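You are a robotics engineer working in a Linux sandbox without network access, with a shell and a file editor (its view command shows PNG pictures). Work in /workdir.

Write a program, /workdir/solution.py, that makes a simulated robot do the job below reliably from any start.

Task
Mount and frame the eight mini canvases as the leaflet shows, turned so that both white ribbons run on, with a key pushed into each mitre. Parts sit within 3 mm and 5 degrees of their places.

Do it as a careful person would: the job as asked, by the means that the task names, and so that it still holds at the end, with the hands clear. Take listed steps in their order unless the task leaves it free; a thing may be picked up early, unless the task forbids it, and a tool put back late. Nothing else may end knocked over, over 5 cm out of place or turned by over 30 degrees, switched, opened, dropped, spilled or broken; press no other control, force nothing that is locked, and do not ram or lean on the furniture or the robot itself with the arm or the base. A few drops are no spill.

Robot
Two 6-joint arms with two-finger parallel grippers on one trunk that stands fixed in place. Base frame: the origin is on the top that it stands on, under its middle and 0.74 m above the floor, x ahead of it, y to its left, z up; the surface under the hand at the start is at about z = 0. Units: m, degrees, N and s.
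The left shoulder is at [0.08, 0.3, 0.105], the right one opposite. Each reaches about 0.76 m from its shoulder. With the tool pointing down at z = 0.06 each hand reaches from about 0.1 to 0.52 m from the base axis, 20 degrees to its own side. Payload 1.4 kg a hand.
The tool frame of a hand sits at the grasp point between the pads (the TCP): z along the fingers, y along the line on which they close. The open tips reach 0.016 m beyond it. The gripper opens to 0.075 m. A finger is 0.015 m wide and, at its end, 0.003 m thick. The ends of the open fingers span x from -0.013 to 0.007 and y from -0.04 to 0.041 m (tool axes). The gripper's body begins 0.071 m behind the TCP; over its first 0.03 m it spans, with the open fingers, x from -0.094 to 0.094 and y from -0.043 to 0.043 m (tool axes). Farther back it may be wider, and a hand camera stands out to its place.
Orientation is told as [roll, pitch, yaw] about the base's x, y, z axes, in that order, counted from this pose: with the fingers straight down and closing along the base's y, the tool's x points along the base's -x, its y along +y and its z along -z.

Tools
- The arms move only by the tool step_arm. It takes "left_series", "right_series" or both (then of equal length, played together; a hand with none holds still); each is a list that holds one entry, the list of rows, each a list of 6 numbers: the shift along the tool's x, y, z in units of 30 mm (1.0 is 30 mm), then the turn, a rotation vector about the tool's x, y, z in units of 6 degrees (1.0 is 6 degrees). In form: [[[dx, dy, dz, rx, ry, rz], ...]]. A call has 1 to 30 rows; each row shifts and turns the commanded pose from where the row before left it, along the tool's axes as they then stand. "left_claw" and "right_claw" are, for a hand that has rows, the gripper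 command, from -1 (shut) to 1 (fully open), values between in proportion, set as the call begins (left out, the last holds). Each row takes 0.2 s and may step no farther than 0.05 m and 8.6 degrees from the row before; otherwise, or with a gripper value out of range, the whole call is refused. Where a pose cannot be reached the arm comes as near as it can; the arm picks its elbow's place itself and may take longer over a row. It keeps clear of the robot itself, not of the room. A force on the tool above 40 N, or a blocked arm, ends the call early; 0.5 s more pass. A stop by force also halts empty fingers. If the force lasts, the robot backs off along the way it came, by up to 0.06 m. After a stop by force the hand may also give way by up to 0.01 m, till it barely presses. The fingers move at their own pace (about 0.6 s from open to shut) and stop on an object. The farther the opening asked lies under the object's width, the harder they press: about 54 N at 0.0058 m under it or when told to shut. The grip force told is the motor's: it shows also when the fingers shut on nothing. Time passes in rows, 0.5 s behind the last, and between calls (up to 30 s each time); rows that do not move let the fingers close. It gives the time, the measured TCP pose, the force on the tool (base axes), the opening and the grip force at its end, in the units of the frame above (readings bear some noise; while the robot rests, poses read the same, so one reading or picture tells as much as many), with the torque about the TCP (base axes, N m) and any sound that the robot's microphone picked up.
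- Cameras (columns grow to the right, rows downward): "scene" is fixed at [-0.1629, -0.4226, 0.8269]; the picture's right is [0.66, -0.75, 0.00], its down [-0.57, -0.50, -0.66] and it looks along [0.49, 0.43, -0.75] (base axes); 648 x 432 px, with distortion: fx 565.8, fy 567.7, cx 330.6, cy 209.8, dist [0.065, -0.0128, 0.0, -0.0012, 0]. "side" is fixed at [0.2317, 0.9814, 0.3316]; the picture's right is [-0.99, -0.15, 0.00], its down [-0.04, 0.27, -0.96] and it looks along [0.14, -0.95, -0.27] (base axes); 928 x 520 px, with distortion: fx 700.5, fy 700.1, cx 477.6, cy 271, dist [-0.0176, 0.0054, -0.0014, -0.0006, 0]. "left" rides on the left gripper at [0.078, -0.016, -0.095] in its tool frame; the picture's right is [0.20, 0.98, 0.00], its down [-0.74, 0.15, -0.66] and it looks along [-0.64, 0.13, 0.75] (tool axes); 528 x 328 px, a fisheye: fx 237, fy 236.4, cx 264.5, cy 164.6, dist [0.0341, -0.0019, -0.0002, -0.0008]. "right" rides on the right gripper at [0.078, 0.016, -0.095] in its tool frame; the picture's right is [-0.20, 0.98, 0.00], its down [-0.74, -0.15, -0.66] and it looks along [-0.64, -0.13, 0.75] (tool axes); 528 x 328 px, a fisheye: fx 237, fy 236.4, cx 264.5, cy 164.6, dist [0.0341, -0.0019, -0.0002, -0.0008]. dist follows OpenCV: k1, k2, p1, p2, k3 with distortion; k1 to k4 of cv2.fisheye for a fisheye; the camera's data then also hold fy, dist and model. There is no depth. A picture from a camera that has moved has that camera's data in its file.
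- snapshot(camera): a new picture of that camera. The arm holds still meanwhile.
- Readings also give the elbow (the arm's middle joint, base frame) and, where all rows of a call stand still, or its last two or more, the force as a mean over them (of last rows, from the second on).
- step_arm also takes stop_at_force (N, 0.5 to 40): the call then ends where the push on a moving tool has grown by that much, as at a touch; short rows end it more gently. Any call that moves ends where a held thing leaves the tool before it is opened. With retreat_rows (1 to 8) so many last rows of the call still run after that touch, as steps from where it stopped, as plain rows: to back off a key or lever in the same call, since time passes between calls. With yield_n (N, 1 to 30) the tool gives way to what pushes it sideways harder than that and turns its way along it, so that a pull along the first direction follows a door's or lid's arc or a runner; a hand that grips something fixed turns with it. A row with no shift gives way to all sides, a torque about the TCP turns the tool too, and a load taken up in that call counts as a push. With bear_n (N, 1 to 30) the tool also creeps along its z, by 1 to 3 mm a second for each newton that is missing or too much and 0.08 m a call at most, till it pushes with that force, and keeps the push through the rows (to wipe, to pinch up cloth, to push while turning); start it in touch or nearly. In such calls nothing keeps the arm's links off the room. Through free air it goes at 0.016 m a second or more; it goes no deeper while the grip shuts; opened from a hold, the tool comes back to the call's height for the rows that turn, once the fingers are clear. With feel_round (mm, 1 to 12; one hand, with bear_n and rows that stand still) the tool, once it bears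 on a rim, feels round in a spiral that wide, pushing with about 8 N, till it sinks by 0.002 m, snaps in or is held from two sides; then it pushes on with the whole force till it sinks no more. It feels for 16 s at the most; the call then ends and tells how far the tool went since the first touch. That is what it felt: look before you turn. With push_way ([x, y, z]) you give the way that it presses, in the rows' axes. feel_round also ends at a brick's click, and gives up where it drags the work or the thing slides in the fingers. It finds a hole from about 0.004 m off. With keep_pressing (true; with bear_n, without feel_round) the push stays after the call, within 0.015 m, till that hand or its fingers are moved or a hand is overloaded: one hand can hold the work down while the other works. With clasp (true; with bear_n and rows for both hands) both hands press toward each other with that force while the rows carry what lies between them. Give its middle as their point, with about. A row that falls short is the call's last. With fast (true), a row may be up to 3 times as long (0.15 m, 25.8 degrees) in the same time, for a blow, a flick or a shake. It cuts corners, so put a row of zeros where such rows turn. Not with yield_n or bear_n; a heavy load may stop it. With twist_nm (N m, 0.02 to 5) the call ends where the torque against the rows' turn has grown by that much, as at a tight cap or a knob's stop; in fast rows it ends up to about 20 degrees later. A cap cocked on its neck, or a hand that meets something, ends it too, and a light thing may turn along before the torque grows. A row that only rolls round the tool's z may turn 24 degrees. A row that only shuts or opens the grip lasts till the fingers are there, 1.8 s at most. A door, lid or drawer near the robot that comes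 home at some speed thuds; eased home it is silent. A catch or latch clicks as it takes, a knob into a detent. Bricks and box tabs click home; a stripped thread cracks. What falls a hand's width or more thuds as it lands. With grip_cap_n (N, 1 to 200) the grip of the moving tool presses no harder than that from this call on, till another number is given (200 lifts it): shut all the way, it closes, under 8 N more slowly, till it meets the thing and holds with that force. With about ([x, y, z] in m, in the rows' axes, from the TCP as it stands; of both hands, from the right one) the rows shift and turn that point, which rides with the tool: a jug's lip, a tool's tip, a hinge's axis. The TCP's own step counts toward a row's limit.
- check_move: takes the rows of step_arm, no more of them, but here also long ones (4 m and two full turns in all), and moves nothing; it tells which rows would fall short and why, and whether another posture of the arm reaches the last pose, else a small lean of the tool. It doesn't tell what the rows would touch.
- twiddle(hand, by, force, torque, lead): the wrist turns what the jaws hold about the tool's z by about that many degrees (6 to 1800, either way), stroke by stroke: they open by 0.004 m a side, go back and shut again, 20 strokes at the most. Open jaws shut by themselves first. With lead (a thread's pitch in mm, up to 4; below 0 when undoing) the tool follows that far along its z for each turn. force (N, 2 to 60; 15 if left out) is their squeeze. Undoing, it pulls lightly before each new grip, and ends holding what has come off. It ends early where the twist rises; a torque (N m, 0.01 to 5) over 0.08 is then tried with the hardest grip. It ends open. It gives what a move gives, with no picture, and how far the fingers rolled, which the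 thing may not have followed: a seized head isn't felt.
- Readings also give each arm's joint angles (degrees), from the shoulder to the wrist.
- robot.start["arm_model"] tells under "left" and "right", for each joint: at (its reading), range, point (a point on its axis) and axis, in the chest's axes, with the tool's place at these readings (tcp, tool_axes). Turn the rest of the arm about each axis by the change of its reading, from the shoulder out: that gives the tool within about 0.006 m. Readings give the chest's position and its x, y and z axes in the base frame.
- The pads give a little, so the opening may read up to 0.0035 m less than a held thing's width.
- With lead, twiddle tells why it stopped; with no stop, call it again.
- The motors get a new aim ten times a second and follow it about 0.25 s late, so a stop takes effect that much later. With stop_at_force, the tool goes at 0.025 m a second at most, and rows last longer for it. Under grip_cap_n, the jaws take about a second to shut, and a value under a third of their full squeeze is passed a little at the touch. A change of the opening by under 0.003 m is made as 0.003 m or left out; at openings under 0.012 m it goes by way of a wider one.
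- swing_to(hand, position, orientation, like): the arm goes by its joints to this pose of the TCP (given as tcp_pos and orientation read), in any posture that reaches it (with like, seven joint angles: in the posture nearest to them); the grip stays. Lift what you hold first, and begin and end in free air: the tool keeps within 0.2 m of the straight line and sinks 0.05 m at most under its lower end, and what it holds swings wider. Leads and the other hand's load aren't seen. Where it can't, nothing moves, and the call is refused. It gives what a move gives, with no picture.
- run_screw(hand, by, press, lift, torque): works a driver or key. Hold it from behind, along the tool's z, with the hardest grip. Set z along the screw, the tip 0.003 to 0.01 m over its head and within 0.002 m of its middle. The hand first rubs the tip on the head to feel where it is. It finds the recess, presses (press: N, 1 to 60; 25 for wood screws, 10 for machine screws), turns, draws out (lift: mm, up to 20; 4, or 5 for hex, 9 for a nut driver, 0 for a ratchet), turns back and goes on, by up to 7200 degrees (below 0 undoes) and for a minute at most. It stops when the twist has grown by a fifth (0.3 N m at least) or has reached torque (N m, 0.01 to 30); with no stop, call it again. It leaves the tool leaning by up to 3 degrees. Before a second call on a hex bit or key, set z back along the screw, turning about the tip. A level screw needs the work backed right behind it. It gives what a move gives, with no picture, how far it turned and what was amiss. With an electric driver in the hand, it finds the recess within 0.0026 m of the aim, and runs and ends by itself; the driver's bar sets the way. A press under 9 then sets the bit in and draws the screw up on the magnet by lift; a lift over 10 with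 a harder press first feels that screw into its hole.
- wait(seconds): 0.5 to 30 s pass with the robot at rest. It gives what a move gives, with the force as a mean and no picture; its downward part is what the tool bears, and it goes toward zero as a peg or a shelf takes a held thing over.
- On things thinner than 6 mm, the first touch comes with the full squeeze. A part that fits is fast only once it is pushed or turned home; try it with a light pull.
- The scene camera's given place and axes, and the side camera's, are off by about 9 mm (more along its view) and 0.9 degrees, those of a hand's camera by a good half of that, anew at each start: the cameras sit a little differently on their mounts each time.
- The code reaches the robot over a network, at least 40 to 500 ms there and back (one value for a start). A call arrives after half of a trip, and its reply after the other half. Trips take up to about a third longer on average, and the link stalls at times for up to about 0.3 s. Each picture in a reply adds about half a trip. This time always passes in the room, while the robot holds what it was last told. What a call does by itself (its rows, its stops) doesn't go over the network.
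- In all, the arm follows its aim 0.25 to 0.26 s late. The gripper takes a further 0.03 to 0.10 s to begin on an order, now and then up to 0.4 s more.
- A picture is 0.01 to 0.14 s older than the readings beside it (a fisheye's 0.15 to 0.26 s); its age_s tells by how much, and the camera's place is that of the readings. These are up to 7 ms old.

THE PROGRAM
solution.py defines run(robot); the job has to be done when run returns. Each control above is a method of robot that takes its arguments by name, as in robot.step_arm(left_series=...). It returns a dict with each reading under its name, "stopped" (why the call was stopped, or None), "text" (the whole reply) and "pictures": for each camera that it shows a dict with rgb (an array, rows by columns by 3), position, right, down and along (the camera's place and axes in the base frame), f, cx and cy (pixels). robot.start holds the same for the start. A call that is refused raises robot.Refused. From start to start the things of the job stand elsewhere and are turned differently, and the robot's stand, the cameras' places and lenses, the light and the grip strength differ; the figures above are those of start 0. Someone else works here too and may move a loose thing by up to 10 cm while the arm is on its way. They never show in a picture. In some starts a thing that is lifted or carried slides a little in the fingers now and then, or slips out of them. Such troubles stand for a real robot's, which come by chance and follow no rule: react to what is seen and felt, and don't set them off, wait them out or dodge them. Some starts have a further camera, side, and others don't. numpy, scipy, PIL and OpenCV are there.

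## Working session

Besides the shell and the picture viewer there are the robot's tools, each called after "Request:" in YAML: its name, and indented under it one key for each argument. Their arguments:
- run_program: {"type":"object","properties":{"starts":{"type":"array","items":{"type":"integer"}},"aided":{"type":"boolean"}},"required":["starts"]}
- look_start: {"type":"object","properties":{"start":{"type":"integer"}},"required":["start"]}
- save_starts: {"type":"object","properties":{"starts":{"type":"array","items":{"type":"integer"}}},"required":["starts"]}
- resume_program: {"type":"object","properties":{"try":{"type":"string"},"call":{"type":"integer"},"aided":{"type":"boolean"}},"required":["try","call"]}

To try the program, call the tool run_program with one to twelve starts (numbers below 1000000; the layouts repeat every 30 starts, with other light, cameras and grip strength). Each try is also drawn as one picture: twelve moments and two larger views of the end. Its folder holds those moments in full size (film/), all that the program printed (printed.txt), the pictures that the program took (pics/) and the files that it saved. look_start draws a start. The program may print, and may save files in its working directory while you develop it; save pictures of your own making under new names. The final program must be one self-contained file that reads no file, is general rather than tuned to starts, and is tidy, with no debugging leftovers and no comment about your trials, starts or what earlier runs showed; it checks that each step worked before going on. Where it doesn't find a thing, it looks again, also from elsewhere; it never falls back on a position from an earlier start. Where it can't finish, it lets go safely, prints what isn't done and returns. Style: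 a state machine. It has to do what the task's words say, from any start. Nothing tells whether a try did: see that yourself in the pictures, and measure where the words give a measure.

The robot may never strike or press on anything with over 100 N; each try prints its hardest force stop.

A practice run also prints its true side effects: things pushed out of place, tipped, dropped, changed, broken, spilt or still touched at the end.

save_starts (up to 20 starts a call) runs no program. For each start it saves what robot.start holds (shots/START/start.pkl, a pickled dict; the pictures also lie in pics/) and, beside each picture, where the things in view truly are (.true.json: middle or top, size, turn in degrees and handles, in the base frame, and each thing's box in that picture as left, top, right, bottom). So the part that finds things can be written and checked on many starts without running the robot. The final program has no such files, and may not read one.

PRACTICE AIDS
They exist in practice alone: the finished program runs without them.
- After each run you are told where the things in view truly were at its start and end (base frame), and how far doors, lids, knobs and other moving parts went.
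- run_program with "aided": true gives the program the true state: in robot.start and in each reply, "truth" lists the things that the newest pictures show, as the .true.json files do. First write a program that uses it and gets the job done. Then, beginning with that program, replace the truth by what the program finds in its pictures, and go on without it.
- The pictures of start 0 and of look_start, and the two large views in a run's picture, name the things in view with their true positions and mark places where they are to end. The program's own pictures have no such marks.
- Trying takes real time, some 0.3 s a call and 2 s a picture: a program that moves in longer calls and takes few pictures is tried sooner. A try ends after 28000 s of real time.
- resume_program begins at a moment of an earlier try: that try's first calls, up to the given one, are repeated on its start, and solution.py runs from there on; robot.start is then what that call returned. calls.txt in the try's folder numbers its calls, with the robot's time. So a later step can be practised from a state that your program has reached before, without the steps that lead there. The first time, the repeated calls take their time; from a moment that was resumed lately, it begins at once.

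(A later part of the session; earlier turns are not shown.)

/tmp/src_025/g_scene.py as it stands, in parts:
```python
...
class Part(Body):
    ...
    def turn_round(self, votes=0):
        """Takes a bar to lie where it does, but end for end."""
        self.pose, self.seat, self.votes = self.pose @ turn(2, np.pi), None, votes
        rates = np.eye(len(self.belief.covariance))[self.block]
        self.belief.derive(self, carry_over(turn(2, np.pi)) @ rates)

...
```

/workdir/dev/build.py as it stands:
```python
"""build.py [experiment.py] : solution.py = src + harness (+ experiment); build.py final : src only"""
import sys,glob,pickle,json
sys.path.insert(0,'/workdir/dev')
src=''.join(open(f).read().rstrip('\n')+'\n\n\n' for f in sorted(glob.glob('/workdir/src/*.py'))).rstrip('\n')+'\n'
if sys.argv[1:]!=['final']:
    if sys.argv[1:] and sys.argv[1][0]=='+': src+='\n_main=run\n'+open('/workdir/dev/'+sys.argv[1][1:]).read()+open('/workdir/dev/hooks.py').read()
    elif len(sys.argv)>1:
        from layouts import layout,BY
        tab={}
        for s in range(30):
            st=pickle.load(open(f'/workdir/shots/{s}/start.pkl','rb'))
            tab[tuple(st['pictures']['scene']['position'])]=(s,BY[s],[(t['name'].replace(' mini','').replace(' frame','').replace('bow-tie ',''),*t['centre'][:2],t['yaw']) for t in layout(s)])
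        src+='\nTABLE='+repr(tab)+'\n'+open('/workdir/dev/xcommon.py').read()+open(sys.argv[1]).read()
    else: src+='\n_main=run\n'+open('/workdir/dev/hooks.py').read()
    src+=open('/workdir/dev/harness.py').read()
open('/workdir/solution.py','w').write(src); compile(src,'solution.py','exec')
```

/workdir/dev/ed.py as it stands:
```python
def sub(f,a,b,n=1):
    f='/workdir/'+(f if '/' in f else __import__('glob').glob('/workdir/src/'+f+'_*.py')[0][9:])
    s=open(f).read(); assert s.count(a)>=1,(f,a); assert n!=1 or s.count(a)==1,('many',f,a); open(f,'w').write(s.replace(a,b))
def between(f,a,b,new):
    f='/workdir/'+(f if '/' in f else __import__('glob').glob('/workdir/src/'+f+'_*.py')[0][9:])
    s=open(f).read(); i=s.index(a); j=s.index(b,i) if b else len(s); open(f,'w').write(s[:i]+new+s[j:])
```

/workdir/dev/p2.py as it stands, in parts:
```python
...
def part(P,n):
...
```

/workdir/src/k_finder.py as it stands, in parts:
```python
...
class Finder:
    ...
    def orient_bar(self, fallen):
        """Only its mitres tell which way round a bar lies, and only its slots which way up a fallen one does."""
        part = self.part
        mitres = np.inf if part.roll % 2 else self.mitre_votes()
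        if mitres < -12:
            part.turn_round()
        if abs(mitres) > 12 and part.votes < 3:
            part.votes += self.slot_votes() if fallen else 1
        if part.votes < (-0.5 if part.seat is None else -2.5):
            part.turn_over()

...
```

```bash
cd /workdir && sed -n 1,330p src/l_job*
```

```text
# --------------------------------------------------------------------------------------
# The job, as a state machine: each state is a method that returns the next one
# --------------------------------------------------------------------------------------

# How a part goes in: the height over its seat at which it may first touch, how closely it is aimed, how far the
# shoulder then dips it, the height under which it has entered, and how far outside its seat it is aimed.
Entry = collections.namedtuple("Entry", "touch tolerance depth entered wide")
ENTRIES = {"canvas": Entry(0.0083, 0.0006, 0.0045, 0.0065, 0), "key": Entry(0.010, 0.0003, 0.0045, 0.0082, 0),
           "first bar": Entry(0.017, 0.0006, 0.006, 0.0148, 0), "last bar": Entry(0.020, 0.0007, 0.008, 0.0148, 0.0017)}
AIM_OFFSETS = np.array([(0, 0), (0, 0), (0, 0.7), (0, -0.7), (0.6, 0), (-0.6, 0)]) * MM
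AIM_HEIGHT = 0.0045
BOARD_PLAY = spread((0.4, 0.4, 0), (0, 0, 0.08))  # how far a push may shift the board in its jig
SEAT_PLAY = spread((0.12, 0.12, 0.02), (0.01, 0.01, 0.04))  # and a part on its seat
FULL_SQUEEZE, LIGHT_SQUEEZE = 200, 12  # a key that is not held by its ends would be squeezed out
EASY = 1.5  # the cost of a carry beyond which a detour is weighed
HARD = 2.5  # and beyond which awkward grips are
MOST_SETBACKS, MOST_STATES = 12, 2000


class Job:
    """`part` is the part being dealt with, `carry` the plan for it and `stage` the kind of part whose turn it is."""

    def __init__(self, robot):
        self.scene = Scene(robot)
        self.survey = self.part = self.carry = None
        self.stage, self.looks_left, self.misses = "canvas", 14, 0
        self.dropped = set()

    def run(self):
        state = self.wake
        for _ in range(MOST_STATES):
            try:
                state = state()
            except Interrupted:
                state = self.recover
            if state is None:
                break
        self.finish()

    @property
    def arm(self):
        return self.carry.arm

    # Getting to know the room

    def wake(self):
        scene = self.scene
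        for arm in scene.arms:
            mounted = scene.find_mount(arm, Picture(scene.robot.start["pictures"][arm.name]))
            arm.resume()
            park(scene, arm)
            if not mounted:
                arm.set_fingers(FULL_OPENING)
                scene.find_mount(arm, scene.snapshot(arm))
        self.survey = Survey(scene)
        return self.find_board

    def find_board(self):
        scene, survey = self.scene, self.survey
        for looks in range(24):
            if looks % 8 == 0:
                survey.want(np.array([0.33, 0]), 0.25)
            arm = survey.move_on(scene.arms)
            view = View(scene, arm, scene.snapshot(arm))
            T, score = view.guess_board()
            if score > 0.55:
                scene.board.assume(T, lying(15, 4))
                if scene.observe(arm, view.picture, [scene.board], least=0.55):
                    return self.calibrate
                scene.board.pose = None
            survey.note(view)
            if score > 0.45:
                survey.want(T[:3, 3], 0.1)
        return None

    def calibrate(self):
        """Each hand looks at the board, which ties the arms' true poses to it."""
        for arm in sorted(self.scene.arms, key=lambda arm: -abs(arm.q - PARKED).max()):
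            self.survey.wanted[:] = 0
            self.survey.want(self.scene.board.pose[:3, 3], 0.1)
            self.take_in(self.survey.move_on([arm]))
        self.survey.want(self.scene.board.pose[:3, 3], 0.35)
        return self.search

    def search(self):
        if not self.looks_left or all(part.pose is not None for part in self.scene.parts):
            return self.choose
        self.looks_left -= 1
        self.take_in(self.survey.move_on(self.scene.arms))
        return self.search

    def take_in(self, arm, doubted=()):
        """Takes a picture, forgets the parts that are not where they were, and finds unknown ones.

        Gives the parts that the picture confirms. Those that are `doubted` are checked more closely.
        """
        scene, picture = self.scene, self.scene.snapshot(arm)
        for part, leeway in doubted:
            scene.recheck(arm, picture, part, leeway)
        seen = set(scene.observe(arm, picture, scene.nearby(arm, 0.3)))
        view = View(scene, arm, picture)
        for part, _ in doubted:
            if scene.seat_under(part, 8, 10) is None and not Finder(view, part).agrees():
                seen.discard(part)
            elif part not in seen:
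                seen.update(scene.observe(arm, picture, [part], least=0.25))
        for part in scene.nearby(arm, 0.3)[1:]:
            part.absences = 0 if part in seen else part.absences + Finder(view, part).is_gone()
            if part.absences > (0 if part.seat is None else 2):
                self.lose(part)
        for part in reversed(scene.parts):
            if part.pose is None and Finder(view, part).find(part in self.dropped):
                seen.add(part)
            if part in seen and part.material == "bar":
                Finder(view, part).orient_bar(part in self.dropped)
        self.survey.note(view)
        self.survey.note_leaflet(view)
        return seen

    def lose(self, part, fallen=False):
        """Forgets where a part is, and calls for a search round its last place.

        One that has fallen may be mistaken for others of its kind, or may have knocked them over.
        """
        self.survey.want(self.scene.board.pose[:3, 3], 0.35, 0.02)
        self.survey.want(part.place()[:3, 3], 0.08)
        if fallen or part.seat is not None or part.setbacks > 1:
            self.dropped.update(other for other in self.scene.parts if other.name == part.name)
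        if part.holder:
            part.holder.load = None
        part.pose = part.holder = part.seat = None
        part.absences = 0
        part.question()
        self.looks_left = 8

    # Deciding what to do next

    def plan(self, part, detour=False):
        """The easiest carry for a part: to a seat or, where that is hard or a detour is asked for, to a free spot."""
        spots = functools.cache(lambda: self.survey.free_spots(part))
        for awkward in (False, True):
            planner = Planner(self.scene, part, self.scene.free_seats(part), awkward)
            carry = planner.direct()
            if detour or carry.cost > EASY + part.detours:
                staged = planner.by_way_of(*spots())
                carry = staged if detour or staged.cost + part.detours < carry.cost else carry
            if part.holder or carry.cost < HARD - 0.5 * part.setbacks:
                break
        return carry

    def choose(self):
        """Canvases, then bars, then keys. Within a stage, what lies on other things is first, then what is easiest."""
        todo = [part for part in self.scene.parts if part.seat is None]
        if not todo or todo[0].kind != self.stage:
            return self.inspect
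        todo = [part for part in todo if part.kind == self.stage and part.setbacks < MOST_SETBACKS]
        if not todo:
            return None
        missing = [part for part in todo if part.pose is None and part in self.dropped and part.setbacks < 4]
        known = [part for part in todo if part.pose is not None and not missing]
        known.sort(key=lambda part: (lies_flat(part.pose) or part.setbacks > 5,
                                     Planner(self.scene, part, self.scene.free_seats(part)).direct().cost + part.setbacks))
        for self.part in known:
            if self.part.looks and self.part.votes < 0.9:
                return self.examine
            self.carry = self.plan(self.part)
            if np.isfinite(self.carry.cost):
                return self.approach
        for part in missing or todo:
            part.setbacks += 3
            if part.pose is not None:
                self.lose(part)
            elif part.setbacks > 3:
                self.dropped.add(part)
        self.survey.want(self.scene.board.pose[:3, 3], 0.45, 0.3)
        self.looks_left = 12
        return self.search

    def examine(self):
        """Looks at one end of a bar, to tell how it lies."""
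        part = self.part
        part.looks -= 1
        self.survey.wanted[:] = 0
        self.survey.want(apply(part.pose, ((-1) ** part.looks * (part.size[0] - 0.015), 0, 0)), 0.02)
        self.take_in(self.survey.move_on(self.scene.arms))
        return self.search if part.pose is None else self.choose

    # Taking a part

    def grip_pose(self):
        return self.part.pose @ self.carry.grip

    def leeway(self, opening):
        """How far the hand may stray on its way down before it meets the part, or something else."""
        q = self.arm.joints(pick_poses(self.grip_pose()))
        outside = -1 if np.isnan(q).any() else Room(self.scene, self.arm, [self.part]).gaps(q, opening).min()
        return min(outside, (opening - grip_width(self.part, self.carry.grip)) / 2 - 0.001)

    def grip_error(self):
        return to_vector(inv(self.grip_pose()) @ self.arm.tool())

    def approach(self):
        """Goes over the part and makes sure that it is still there."""
        scene, arm, part, planned = self.scene, self.arm, self.part, self.part.pose
        park(scene, scene.other(arm))
        arm.resume()
        opening = max(grip_width(part, self.carry.grip) + np.array(PICK_GAPS),
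                      key=lambda opening: self.leeway(opening) + 0.1 * opening)
        travel(scene, arm, arm.joints(pick_poses(self.grip_pose())[0]), opening)
        if arm.opening < opening - 0.001:  # the fingers leave out small changes
            arm.set_fingers(opening + 0.004)
            arm.set_fingers(opening)
        scene.belief.loosen(part, FALLEN / 9 if planned[2, 3] > 0.002 else lying(1, 1))
        if part not in self.take_in(arm, [(part, lying(6, 0.8 / part.size[0] ** 0.7))]):
            part.setbacks += 1
            if part.pose is not None:
                self.lose(part)
            return self.search
        part.seat = scene.seat_under(part, 1.5, 2)
        if part.seat is not None:
            return self.choose
        change = to_vector(inv(planned) @ part.pose)
        if max(np.linalg.norm(change[:3]) / 0.012, np.linalg.norm(change[3:]) / (8 * DEG)) > 1 \
                or self.leeway(opening) < TIGHT_GAP / 2:
            part.setbacks += 1
            return self.choose
        return self.descend

    def descend(self):
        """Brings the open fingers round the part. Where there is little room, they are first centred just over it."""
        scene, arm, part = self.scene, self.arm, self.part
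        for _ in range(3 * (self.leeway(arm.opening) < 0.0055)):
            arm.glide(self.grip_pose() @ shift(z=-0.02), 0.4)
            look(scene, arm)
            if abs(self.grip_error()[1]) < 0.0012:
                break
        _, near, there = pick_poses(self.grip_pose())
        arm.follow(np.vstack([arm.line(near), arm.line(there, near)]), 0.4)
        tolerance = np.array((2, 3, 1.5) if part.kind == "key" else (3, 3, 2)) * MM
        for tries in range(4):
            scene.belief.loosen(part, lying(0.5, 0.5))
            if part not in self.take_in(arm, [(part, lying(3, 0.4 / part.size[0] ** 0.7))]):
                break
            error = self.grip_error()
            if (abs(error[:3]) < tolerance * (1 + tries * (0.3 if self.carry.seat is None else 0.1))).all():
                return self.grip
            if np.linalg.norm(error[3:]) > 25 * DEG:
                break
            arm.glide(self.grip_pose() @ shift(*-0.3 * error[:3]), 0.25, free=False)
        part.setbacks += 1
        self.rise(arm)
        return self.search

    def grip(self):
        arm, part = self.arm, self.part
        opening = arm.opening
        most = grip_width(part, self.carry.grip)
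        least = most if is_square(part, self.carry.grip) else 0.55 * min(most, 2 * part.size[1])
        arm.shut(LIGHT_SQUEEZE if part.kind == "key" and not is_square(part, self.carry.grip) else FULL_SQUEEZE)
        if not least - 0.0025 < arm.opening + PAD_GIVE < most + 0.0025:
            arm.set_fingers(opening)
            self.rise(arm)
            self.scene.belief.loosen(part, lying(4, 4))
            part.setbacks += 1
            return self.choose
        attach(arm, part)
        self.misses = 0
        return self.lift

    def rise(self, arm, height=0.05):
        """Goes straight up or, where the arm is too short for that, back along the fingers."""
        try:
            arm.glide(shift(z=height) @ arm.tool(), 0.4, free=False)
        except NoWay:
            arm.glide(arm.tool() @ shift(z=-height), 0.4, free=False)

    def lift(self):
        if self.carry.seat is not None and miss(self.part, self.seat_error()) < 0.002:
            return self.ease_in
        self.rise(self.arm)
        look(self.scene, self.arm)
        return self.bring

    # Bringing it to its place

    def bring(self):
        """Carries the part over its goal, planned anew for the way it sits in the fingers."""
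        scene, part = self.scene, self.part
        arm, carry = part.holder, self.plan(part, detour=self.misses >= len(AIM_OFFSETS))
        if not np.isfinite(carry.cost):
            part.setbacks += 1
            self.put_down(arm)
            return self.search
        self.carry, held = carry, part.pose
        travel(scene, arm, arm.joints(place_poses(carry.goal @ inv(held))[0]))
        look(scene, arm)
        if np.linalg.norm(to_vector(inv(held) @ part.pose) / np.repeat((0.003, 4 * DEG), 3)) > 1:
            return self.bring
        return self.set_down if carry.seat is None else self.aim

    def set_down(self):
        """Leaves the part on a free spot, to be taken again with a better grip or by the other hand.

        One that is tilted there tips over its lowest edge once the fingers are drawn back.
        """
        arm, part, goal = self.arm, self.part, self.carry.goal
        near, there = (shift(z=z - SPOT_HEIGHT) @ goal @ inv(part.pose) for z in (0.012, -0.0015))
        arm.follow(np.vstack([arm.line(near), arm.line(there, near)]), 0.3, free=False)
        T, way, (_, half, height) = part.place(), int(np.sign(goal[2, 1].round(3))) * (part.roll > 0), part.size
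        self.let_go(arm)
        T = flat(*apply(T, (0, -way * half, 0))[:2], np.arctan2(T[1, 0], T[0, 0])) @ shift(y=-way * height / 2)
        part.lay(part.roll + way)
        part.assume(T, lying(4, 2))
        part.detours = 0 if way else part.detours + 1
        part.setbacks += part.detours > 2
        if way:
            part.question(2 * (part.roll % 2))
            arm.glide(arm.tool() @ shift(z=-0.03), 0.2, free=False)
        self.rise(arm)
        if self.misses >= len(AIM_OFFSETS) or way and part.colour:  # how it lies has to be seen anew
            self.lose(part, fallen=True)
        self.take_in(arm)
        return self.search if part.pose is None else self.choose

    def let_go(self, arm):
        part, opening = arm.load, arm.finger_gap() + RELEASE_GAP
        detach(arm, spread(0.5, 0.5))
        arm.set_fingers(opening)
        return part
```

```bash
cd /workdir && sed -n 330,520p src/l_job*; cat dev/hooks.py dev/harness.py
```

```text
    def put_down(self, arm):
        """Lowers a part that can go nowhere till it rests on what is under it."""
        part = arm.load
        points = np.vstack(skin(part.shape, 150)[:2])
        T = resting(part.place()[None].copy(), points, Room(self.scene, arm).low)[0]
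        with contextlib.suppress(Interrupted):
            arm.glide(T @ inv(part.pose), 0.3, free=False)
        if arm.load:
            self.let_go(arm)
            self.lose(part, fallen=True)
        self.rise(arm)

    # Putting it on

    def seat_pose(self, part, seat):
        """Where a seat is. A key's goes with the two bars that form its slot."""
        T = self.scene.board.pose @ seat
        bars = [bar for bar in self.scene.parts if part.kind == "key" and bar.material == "bar"
                and bar.seat is not None and box_distance(T[None, :3, 3], [bar.box()])[0] < 0.01]
        shifts = [to_vector(inv(T) @ bar.pose @ inv(bar.seat) @ seat) for bar in bars]
        return T @ from_vector(np.mean(shifts, 0)) if bars else T

    def seat_error(self):
        return to_vector(inv(self.seat_pose(self.part, self.carry.seat)) @ self.part.place())

    def entry(self):
        """A bar that goes between others has to pass their mitres before it gets to its dowels."""
        if self.part.material != "bar":
            return ENTRIES[self.part.kind]
        placed = {bar.kind for bar in self.scene.parts if bar.material == "bar" and bar.seat is not None}
        return ENTRIES["last bar" if placed - {self.part.kind} else "first bar"]

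    def has_entered(self):
        """Goes by the highest corner, less what the pictures leave unsure of the tilt."""
        error = self.seat_error()
        return error[2] + max(abs(error[[4, 3]]) @ self.part.size[:2] - 0.001, 0) < self.entry().entered

    def aim(self):
        """Holds the part just over its seat, corrects by sight till it would land right, and dips it."""
        arm, part, entry = self.arm, self.part, self.entry()

        def target():
            return self.seat_pose(part, self.carry.seat) @ shift(*AIM_OFFSETS[self.misses] + (0, entry.wide), entry.touch)

        arm.follow(np.vstack([arm.line(target() @ shift(z=0.016) @ inv(part.pose)), above(arm, target(), AIM_HEIGHT)]), 0.25)
        arm.resume()
        for nudges in range(10):
            look(self.scene, arm)
            error, rates, angle = landing(arm, target())
            height = (inv(target()) @ part.place())[2, 3]
            if miss(part, error) < entry.tolerance * (1 + nudges / 10) or nudges == 9:
                break
            change = best_nudge(part, error, rates)
            change[1] = -0.3 * DEG * (height < 0.002)
            arm.nudge(change)
        dip(arm, angle * (height + entry.depth) / height if height > 0.001 else DEG)
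        look(self.scene, arm, YIELD)
        return self.ease_in

    def push(self, goal):
        """Drives the part toward a pose in its seat's axes, and looks where it has got to."""
        scene, part = self.scene, self.part
        self.arm.glide(self.seat_pose(part, self.carry.seat) @ goal @ inv(part.pose), 0.15, free=False)
        placed = [other for other in scene.parts if other.seat is not None]
        scene.belief.jolt([scene.board] + placed, BOARD_PLAY)
        for other in placed:
            scene.belief.loosen(other, SEAT_PLAY)
        look(scene, self.arm, YIELD)

    def ease_in(self):
        """Pushes gently till the part has entered. One that was aimed wide first slides inward over its dowels."""
        for inward, down in [(0.0035, 0.004)] * (self.entry().wide > 0) + [(0, 0.009)]:
            if not self.has_entered():
                self.push(shift(y=-inward, z=self.seat_error()[2] - down))
        return self.press if self.has_entered() else self.withdraw

    def press(self):
        """Pushes the part home. A bar that jams is let go, since pulling it out would lift the board."""
        for pushes in range(4):
            self.push(shift(z=-0.003 * (pushes + 1)))
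            if self.seat_error()[2] < 0.0012 + 0.0004 * pushes:
                return self.release
            if not self.has_entered():
                return self.withdraw
        return self.release if self.part.material == "bar" and self.part.setbacks < 4 else self.withdraw

    def withdraw(self):
        """Lifts a part that does not go in, to be aimed anew."""
        arm, part, entry = self.arm, self.part, self.entry()
        if part.kind == "key" and self.seat_error()[2] > 0.6 * entry.touch:
            correct_distance(part, entry.touch - 0.3 * MM - self.seat_error()[2])
        self.misses += 1
        self.rise(arm, entry.touch + 0.008 - self.seat_error()[2])
        if self.misses % 3:
            return self.aim
        part.setbacks += 1
        self.rise(arm, 0.025)
        return self.bring

    def release(self):
        arm, part = self.arm, self.part
        self.let_go(arm)
        part.seat = self.carry.seat
        self.rise(arm, PLACE_HOVER)
        self.check_seats(arm, [part])
        return self.search if part.pose is None else self.choose

    # Checking

    def check_seats(self, arm, parts):
        """Gives the parts that a look confirms. One that is seen off its seat twice running has to be done again."""
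        scene = self.scene
        seen = self.take_in(arm, [(part, spread(2, 0.25 / part.size[0] ** 0.7)) for part in parts])
        for part in [part for part in parts if part in seen and part.seat is not None]:
            part.doubts = (scene.seat_under(part, 2.5, 4) is None) * (part.doubts + 1)
            if part.doubts == 1:
                part.assume(scene.board.pose @ part.seat, spread(0.5, 0.5), scene.board)
                seen.discard(part)
            elif part.doubts:
                part.seat, part.doubts = None, 0
                part.setbacks += 2
        return seen

    def inspect(self):
        """After each stage, all that has been put on is looked over."""
        scene = self.scene
        unseen = {part for part in scene.parts if part.seat is not None}
        for looks in range(6):
            if unseen and (looks < 4 or any(part.doubts for part in unseen)):
                self.survey.wanted[:] = 0
                for part in unseen:
                    self.survey.want(part.pose[:3, 3], 0.03)
                unseen -= self.check_seats(self.survey.move_on(scene.arms), unseen)
                unseen = {part for part in unseen if part.seat is not None}
        todo = [part for part in scene.parts if part.seat is None]
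        if not todo:
            return None
        self.stage = todo[0].kind
        return self.choose

    # When a move has been cut short

    def recover(self):
        """Finds out whether the part is still held, gets the hand clear, and goes on from there."""
        scene = self.scene
        for arm in scene.arms:
            arm.resume()
        if self.survey is None or scene.board.pose is None:
            self.looks_left -= 1
            return None if self.looks_left < 0 else self.find_board if self.survey else self.wake
        if self.part:
            self.part.setbacks += 1
            self.misses += 1
        for arm in scene.arms:
            if arm.has_dropped():
                self.lose(arm.load, fallen=True)
            if arm.tool()[2, 3] < 0.07:
                with contextlib.suppress(Interrupted):
                    self.rise(arm, 0.04)
            if arm.load and arm.load.setbacks < MOST_SETBACKS:
                return self.bring
            if arm.load:
                self.put_down(arm)
        return self.search

    def finish(self):
        for arm in self.scene.arms:
            with contextlib.suppress(Interrupted):
                if arm.load:
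                    self.put_down(arm)
                park(self.scene, arm)
        left = [part.name for part in self.scene.parts if part.seat is None]
        print("Not done: " + ", ".join(left) if left else "All canvases, bars and keys are in place.")


def run(robot):
    Job(robot).run()
import time as _t0
def _wrap(cls,name,after):
    old=getattr(cls,name)
    def f(self,*a,**k):
        t=_t0.process_time()
        try: r=old(self,*a,**k)
        except Interrupted as e:
            LOG('!!',name,type(e).__name__,str(e)[:150]); raise
        after(self,r,_t0.process_time()-t,*a,**k); return r
    f.__name__=name; setattr(cls,name,f)
def _P(T): return 'none' if T is None else '(%.3f %.3f %.3f y%.0f t%.0f)'%(*T[:3,3],np.arctan2(T[1,0],T[0,0])/DEG,tilt_of(T)/DEG)
def _state(name):
    def after(j,r,dt):
        nx=getattr(r,'__name__',None); x=''
        if name in('choose','bring') and j.carry and j.carry.arm and nx in('approach','aim','set_down','bring'):
            c=j.carry; x='%s %s %s cost %.2f pitch %.0f %s %s sb%d'%(j.part.name,_P(j.part.place()),c.arm.name,c.cost,np.degrees(np.arccos(np.clip(-c.grip[2,2],-1,1))),'STAGE' if c.seat is None else 'seat',_P(c.goal),j.part.setbacks)+(' roll%d'%j.part.roll if j.part.roll else '')
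        if name in('approach','descend') and j.part.pose is not None: x=MMD(to_vector(inv(j.grip_pose())@j.arm.tool()))
        if name=='grip': x=j.arm.opening
        if name in('aim','ease_in','press','release') and j.part.pose is not None: x='%s m%d n%d %s'%(MMD(j.seat_error()),j.misses,_N[0],j.arm.force); _N[0]=0
        if name=='search' and nx=='search': x='missing '+','.join(p.name[:4] for p in j.scene.parts if p.pose is None)
        if name=='find_board': x=_P(j.scene.board.pose)
        if name=='inspect': x=' '.join('%s%.1f/%.1f'%(p.name[:2],np.linalg.norm(e[:3])*1e3,np.linalg.norm(e[3:])/DEG) for p in j.scene.parts if p.seat is not None for e in [to_vector(inv(j.scene.board.pose@p.seat)@p.pose)])
        if not(name=='search' and nx=='choose'): LOG(name,'->',nx,x,'(%.0fs)'%dt if dt>8 else '')
    _wrap(Job,name,after)
_N=[0]
for _n in 'wake find_board calibrate search choose examine approach descend grip lift bring set_down aim ease_in withdraw press release inspect recover'.split(): _state(_n)
_wrap(Job,'push',lambda j,r,dt,goal: LOG('   push',(goal[:3,3]*1e3).round(1),MMD(j.seat_error()),j.arm.force))
_wrap(Arm,'nudge',lambda *a:_N.__setitem__(0,_N[0]+1))
_wrap(Scene,'recheck',lambda s,r,dt,arm,pic,p,l: r and LOG('   MOVED',p.name,'held' if p.holder else _P(p.pose),MMD(to_vector(p.pose)) if p.holder else ''))
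_wrap(Job,'lose',lambda s,r,dt,p,fallen=False: LOG('   LOST',p.name,fallen))
_wrap(Finder,'find',lambda s,r,dt,fallen=False: r and LOG('   found',s.part.name,_P(s.part.pose),'fallen roll %d'%s.part.roll if fallen else ''))
_wrap(Finder,'slot_votes',lambda s,r,dt: r and LOG('   slot',s.part.name,'roll',s.part.roll,'%.1f+%.1f'%(s.part.votes,r)))
_wrap(Finder,'mitre_votes',lambda s,r,dt: r<-3 and LOG('   mitres',s.part.name,r))
import pickle as _pk, time as _tm, traceback as _tb
class _Rec:
    def __init__(s, robot):
        s.robot, s.start, s.Refused, s.n, s.t = robot, robot.start, robot.Refused, 0, 0
        s.f = open('rec.pkl', 'wb') if getattr(robot, 'replay', 0) is not True else None
        s.put(('start', {}, robot.start))
    def put(s, e):
        if s.f is None: return
        name, kw, r = e
        if isinstance(r, dict) and r.get('pictures'):
            r = dict(r, pictures={k: dict(p, rgb=cv2.imencode('.png', np.ascontiguousarray(p['rgb']))[1].tobytes()) for k, p in r['pictures'].items()})
        _pk.dump((name, kw, r), s.f); s.f.flush()
    def __getattr__(s, name):
        def call(**kw):
            s.n += 1
            try: r = getattr(s.robot, name)(**kw)
            except s.Refused as e:
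                s.put((name, kw, str(e))); LOG('REFUSED', name, str(e)[:200]); raise
            s.put((name, kw, r)); s.t = r.get('time_s', s.t)
            for k in r:
                if 'leant' in k: LOG('ALARM', k)
            return r
        return call
_R = None; _out = None
def LOG(*a):
    global _out
    line = '[%d %.0fs] ' % (_R.n, _R.t) + ' '.join(str(x) for x in a)
    if getattr(_R.robot, 'replay', 0) is True: print(line); return
    _out = _out or open('out.txt', 'w')
    _out.write(line + '\n'); _out.flush()
def MMD(v): return np.array2string(np.asarray(v) * np.repeat([1e3, 1 / DEG], 3), precision=2, suppress_small=True, floatmode='fixed', separator=' ')
def run(robot):
    global _R
    _R = _Rec(robot)
    try: _main(_R)
    except Exception:
        LOG(_tb.format_exc()); print(_tb.format_exc()[-300:])
```

```bash
cd /workdir/dev && python - <<'E'
from ed import *
sub('k',"""        if mitres < -12:
            part.turn_round()
        if abs(mitres) > 12 and part.votes < 3:
""","""        if mitres < -15:
            part.turn_round()
        elif mitres > 12 and part.votes < 3:
""")
E
cd /workdir && python dev/build.py && rm -rf /tmp/src_027 && cp -r src /tmp/src_027 && df -h /workdir | tail -1 && du -sh runs
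```

```text
/dev/vda        252G   14G   68G  17% /
12G	runs
```

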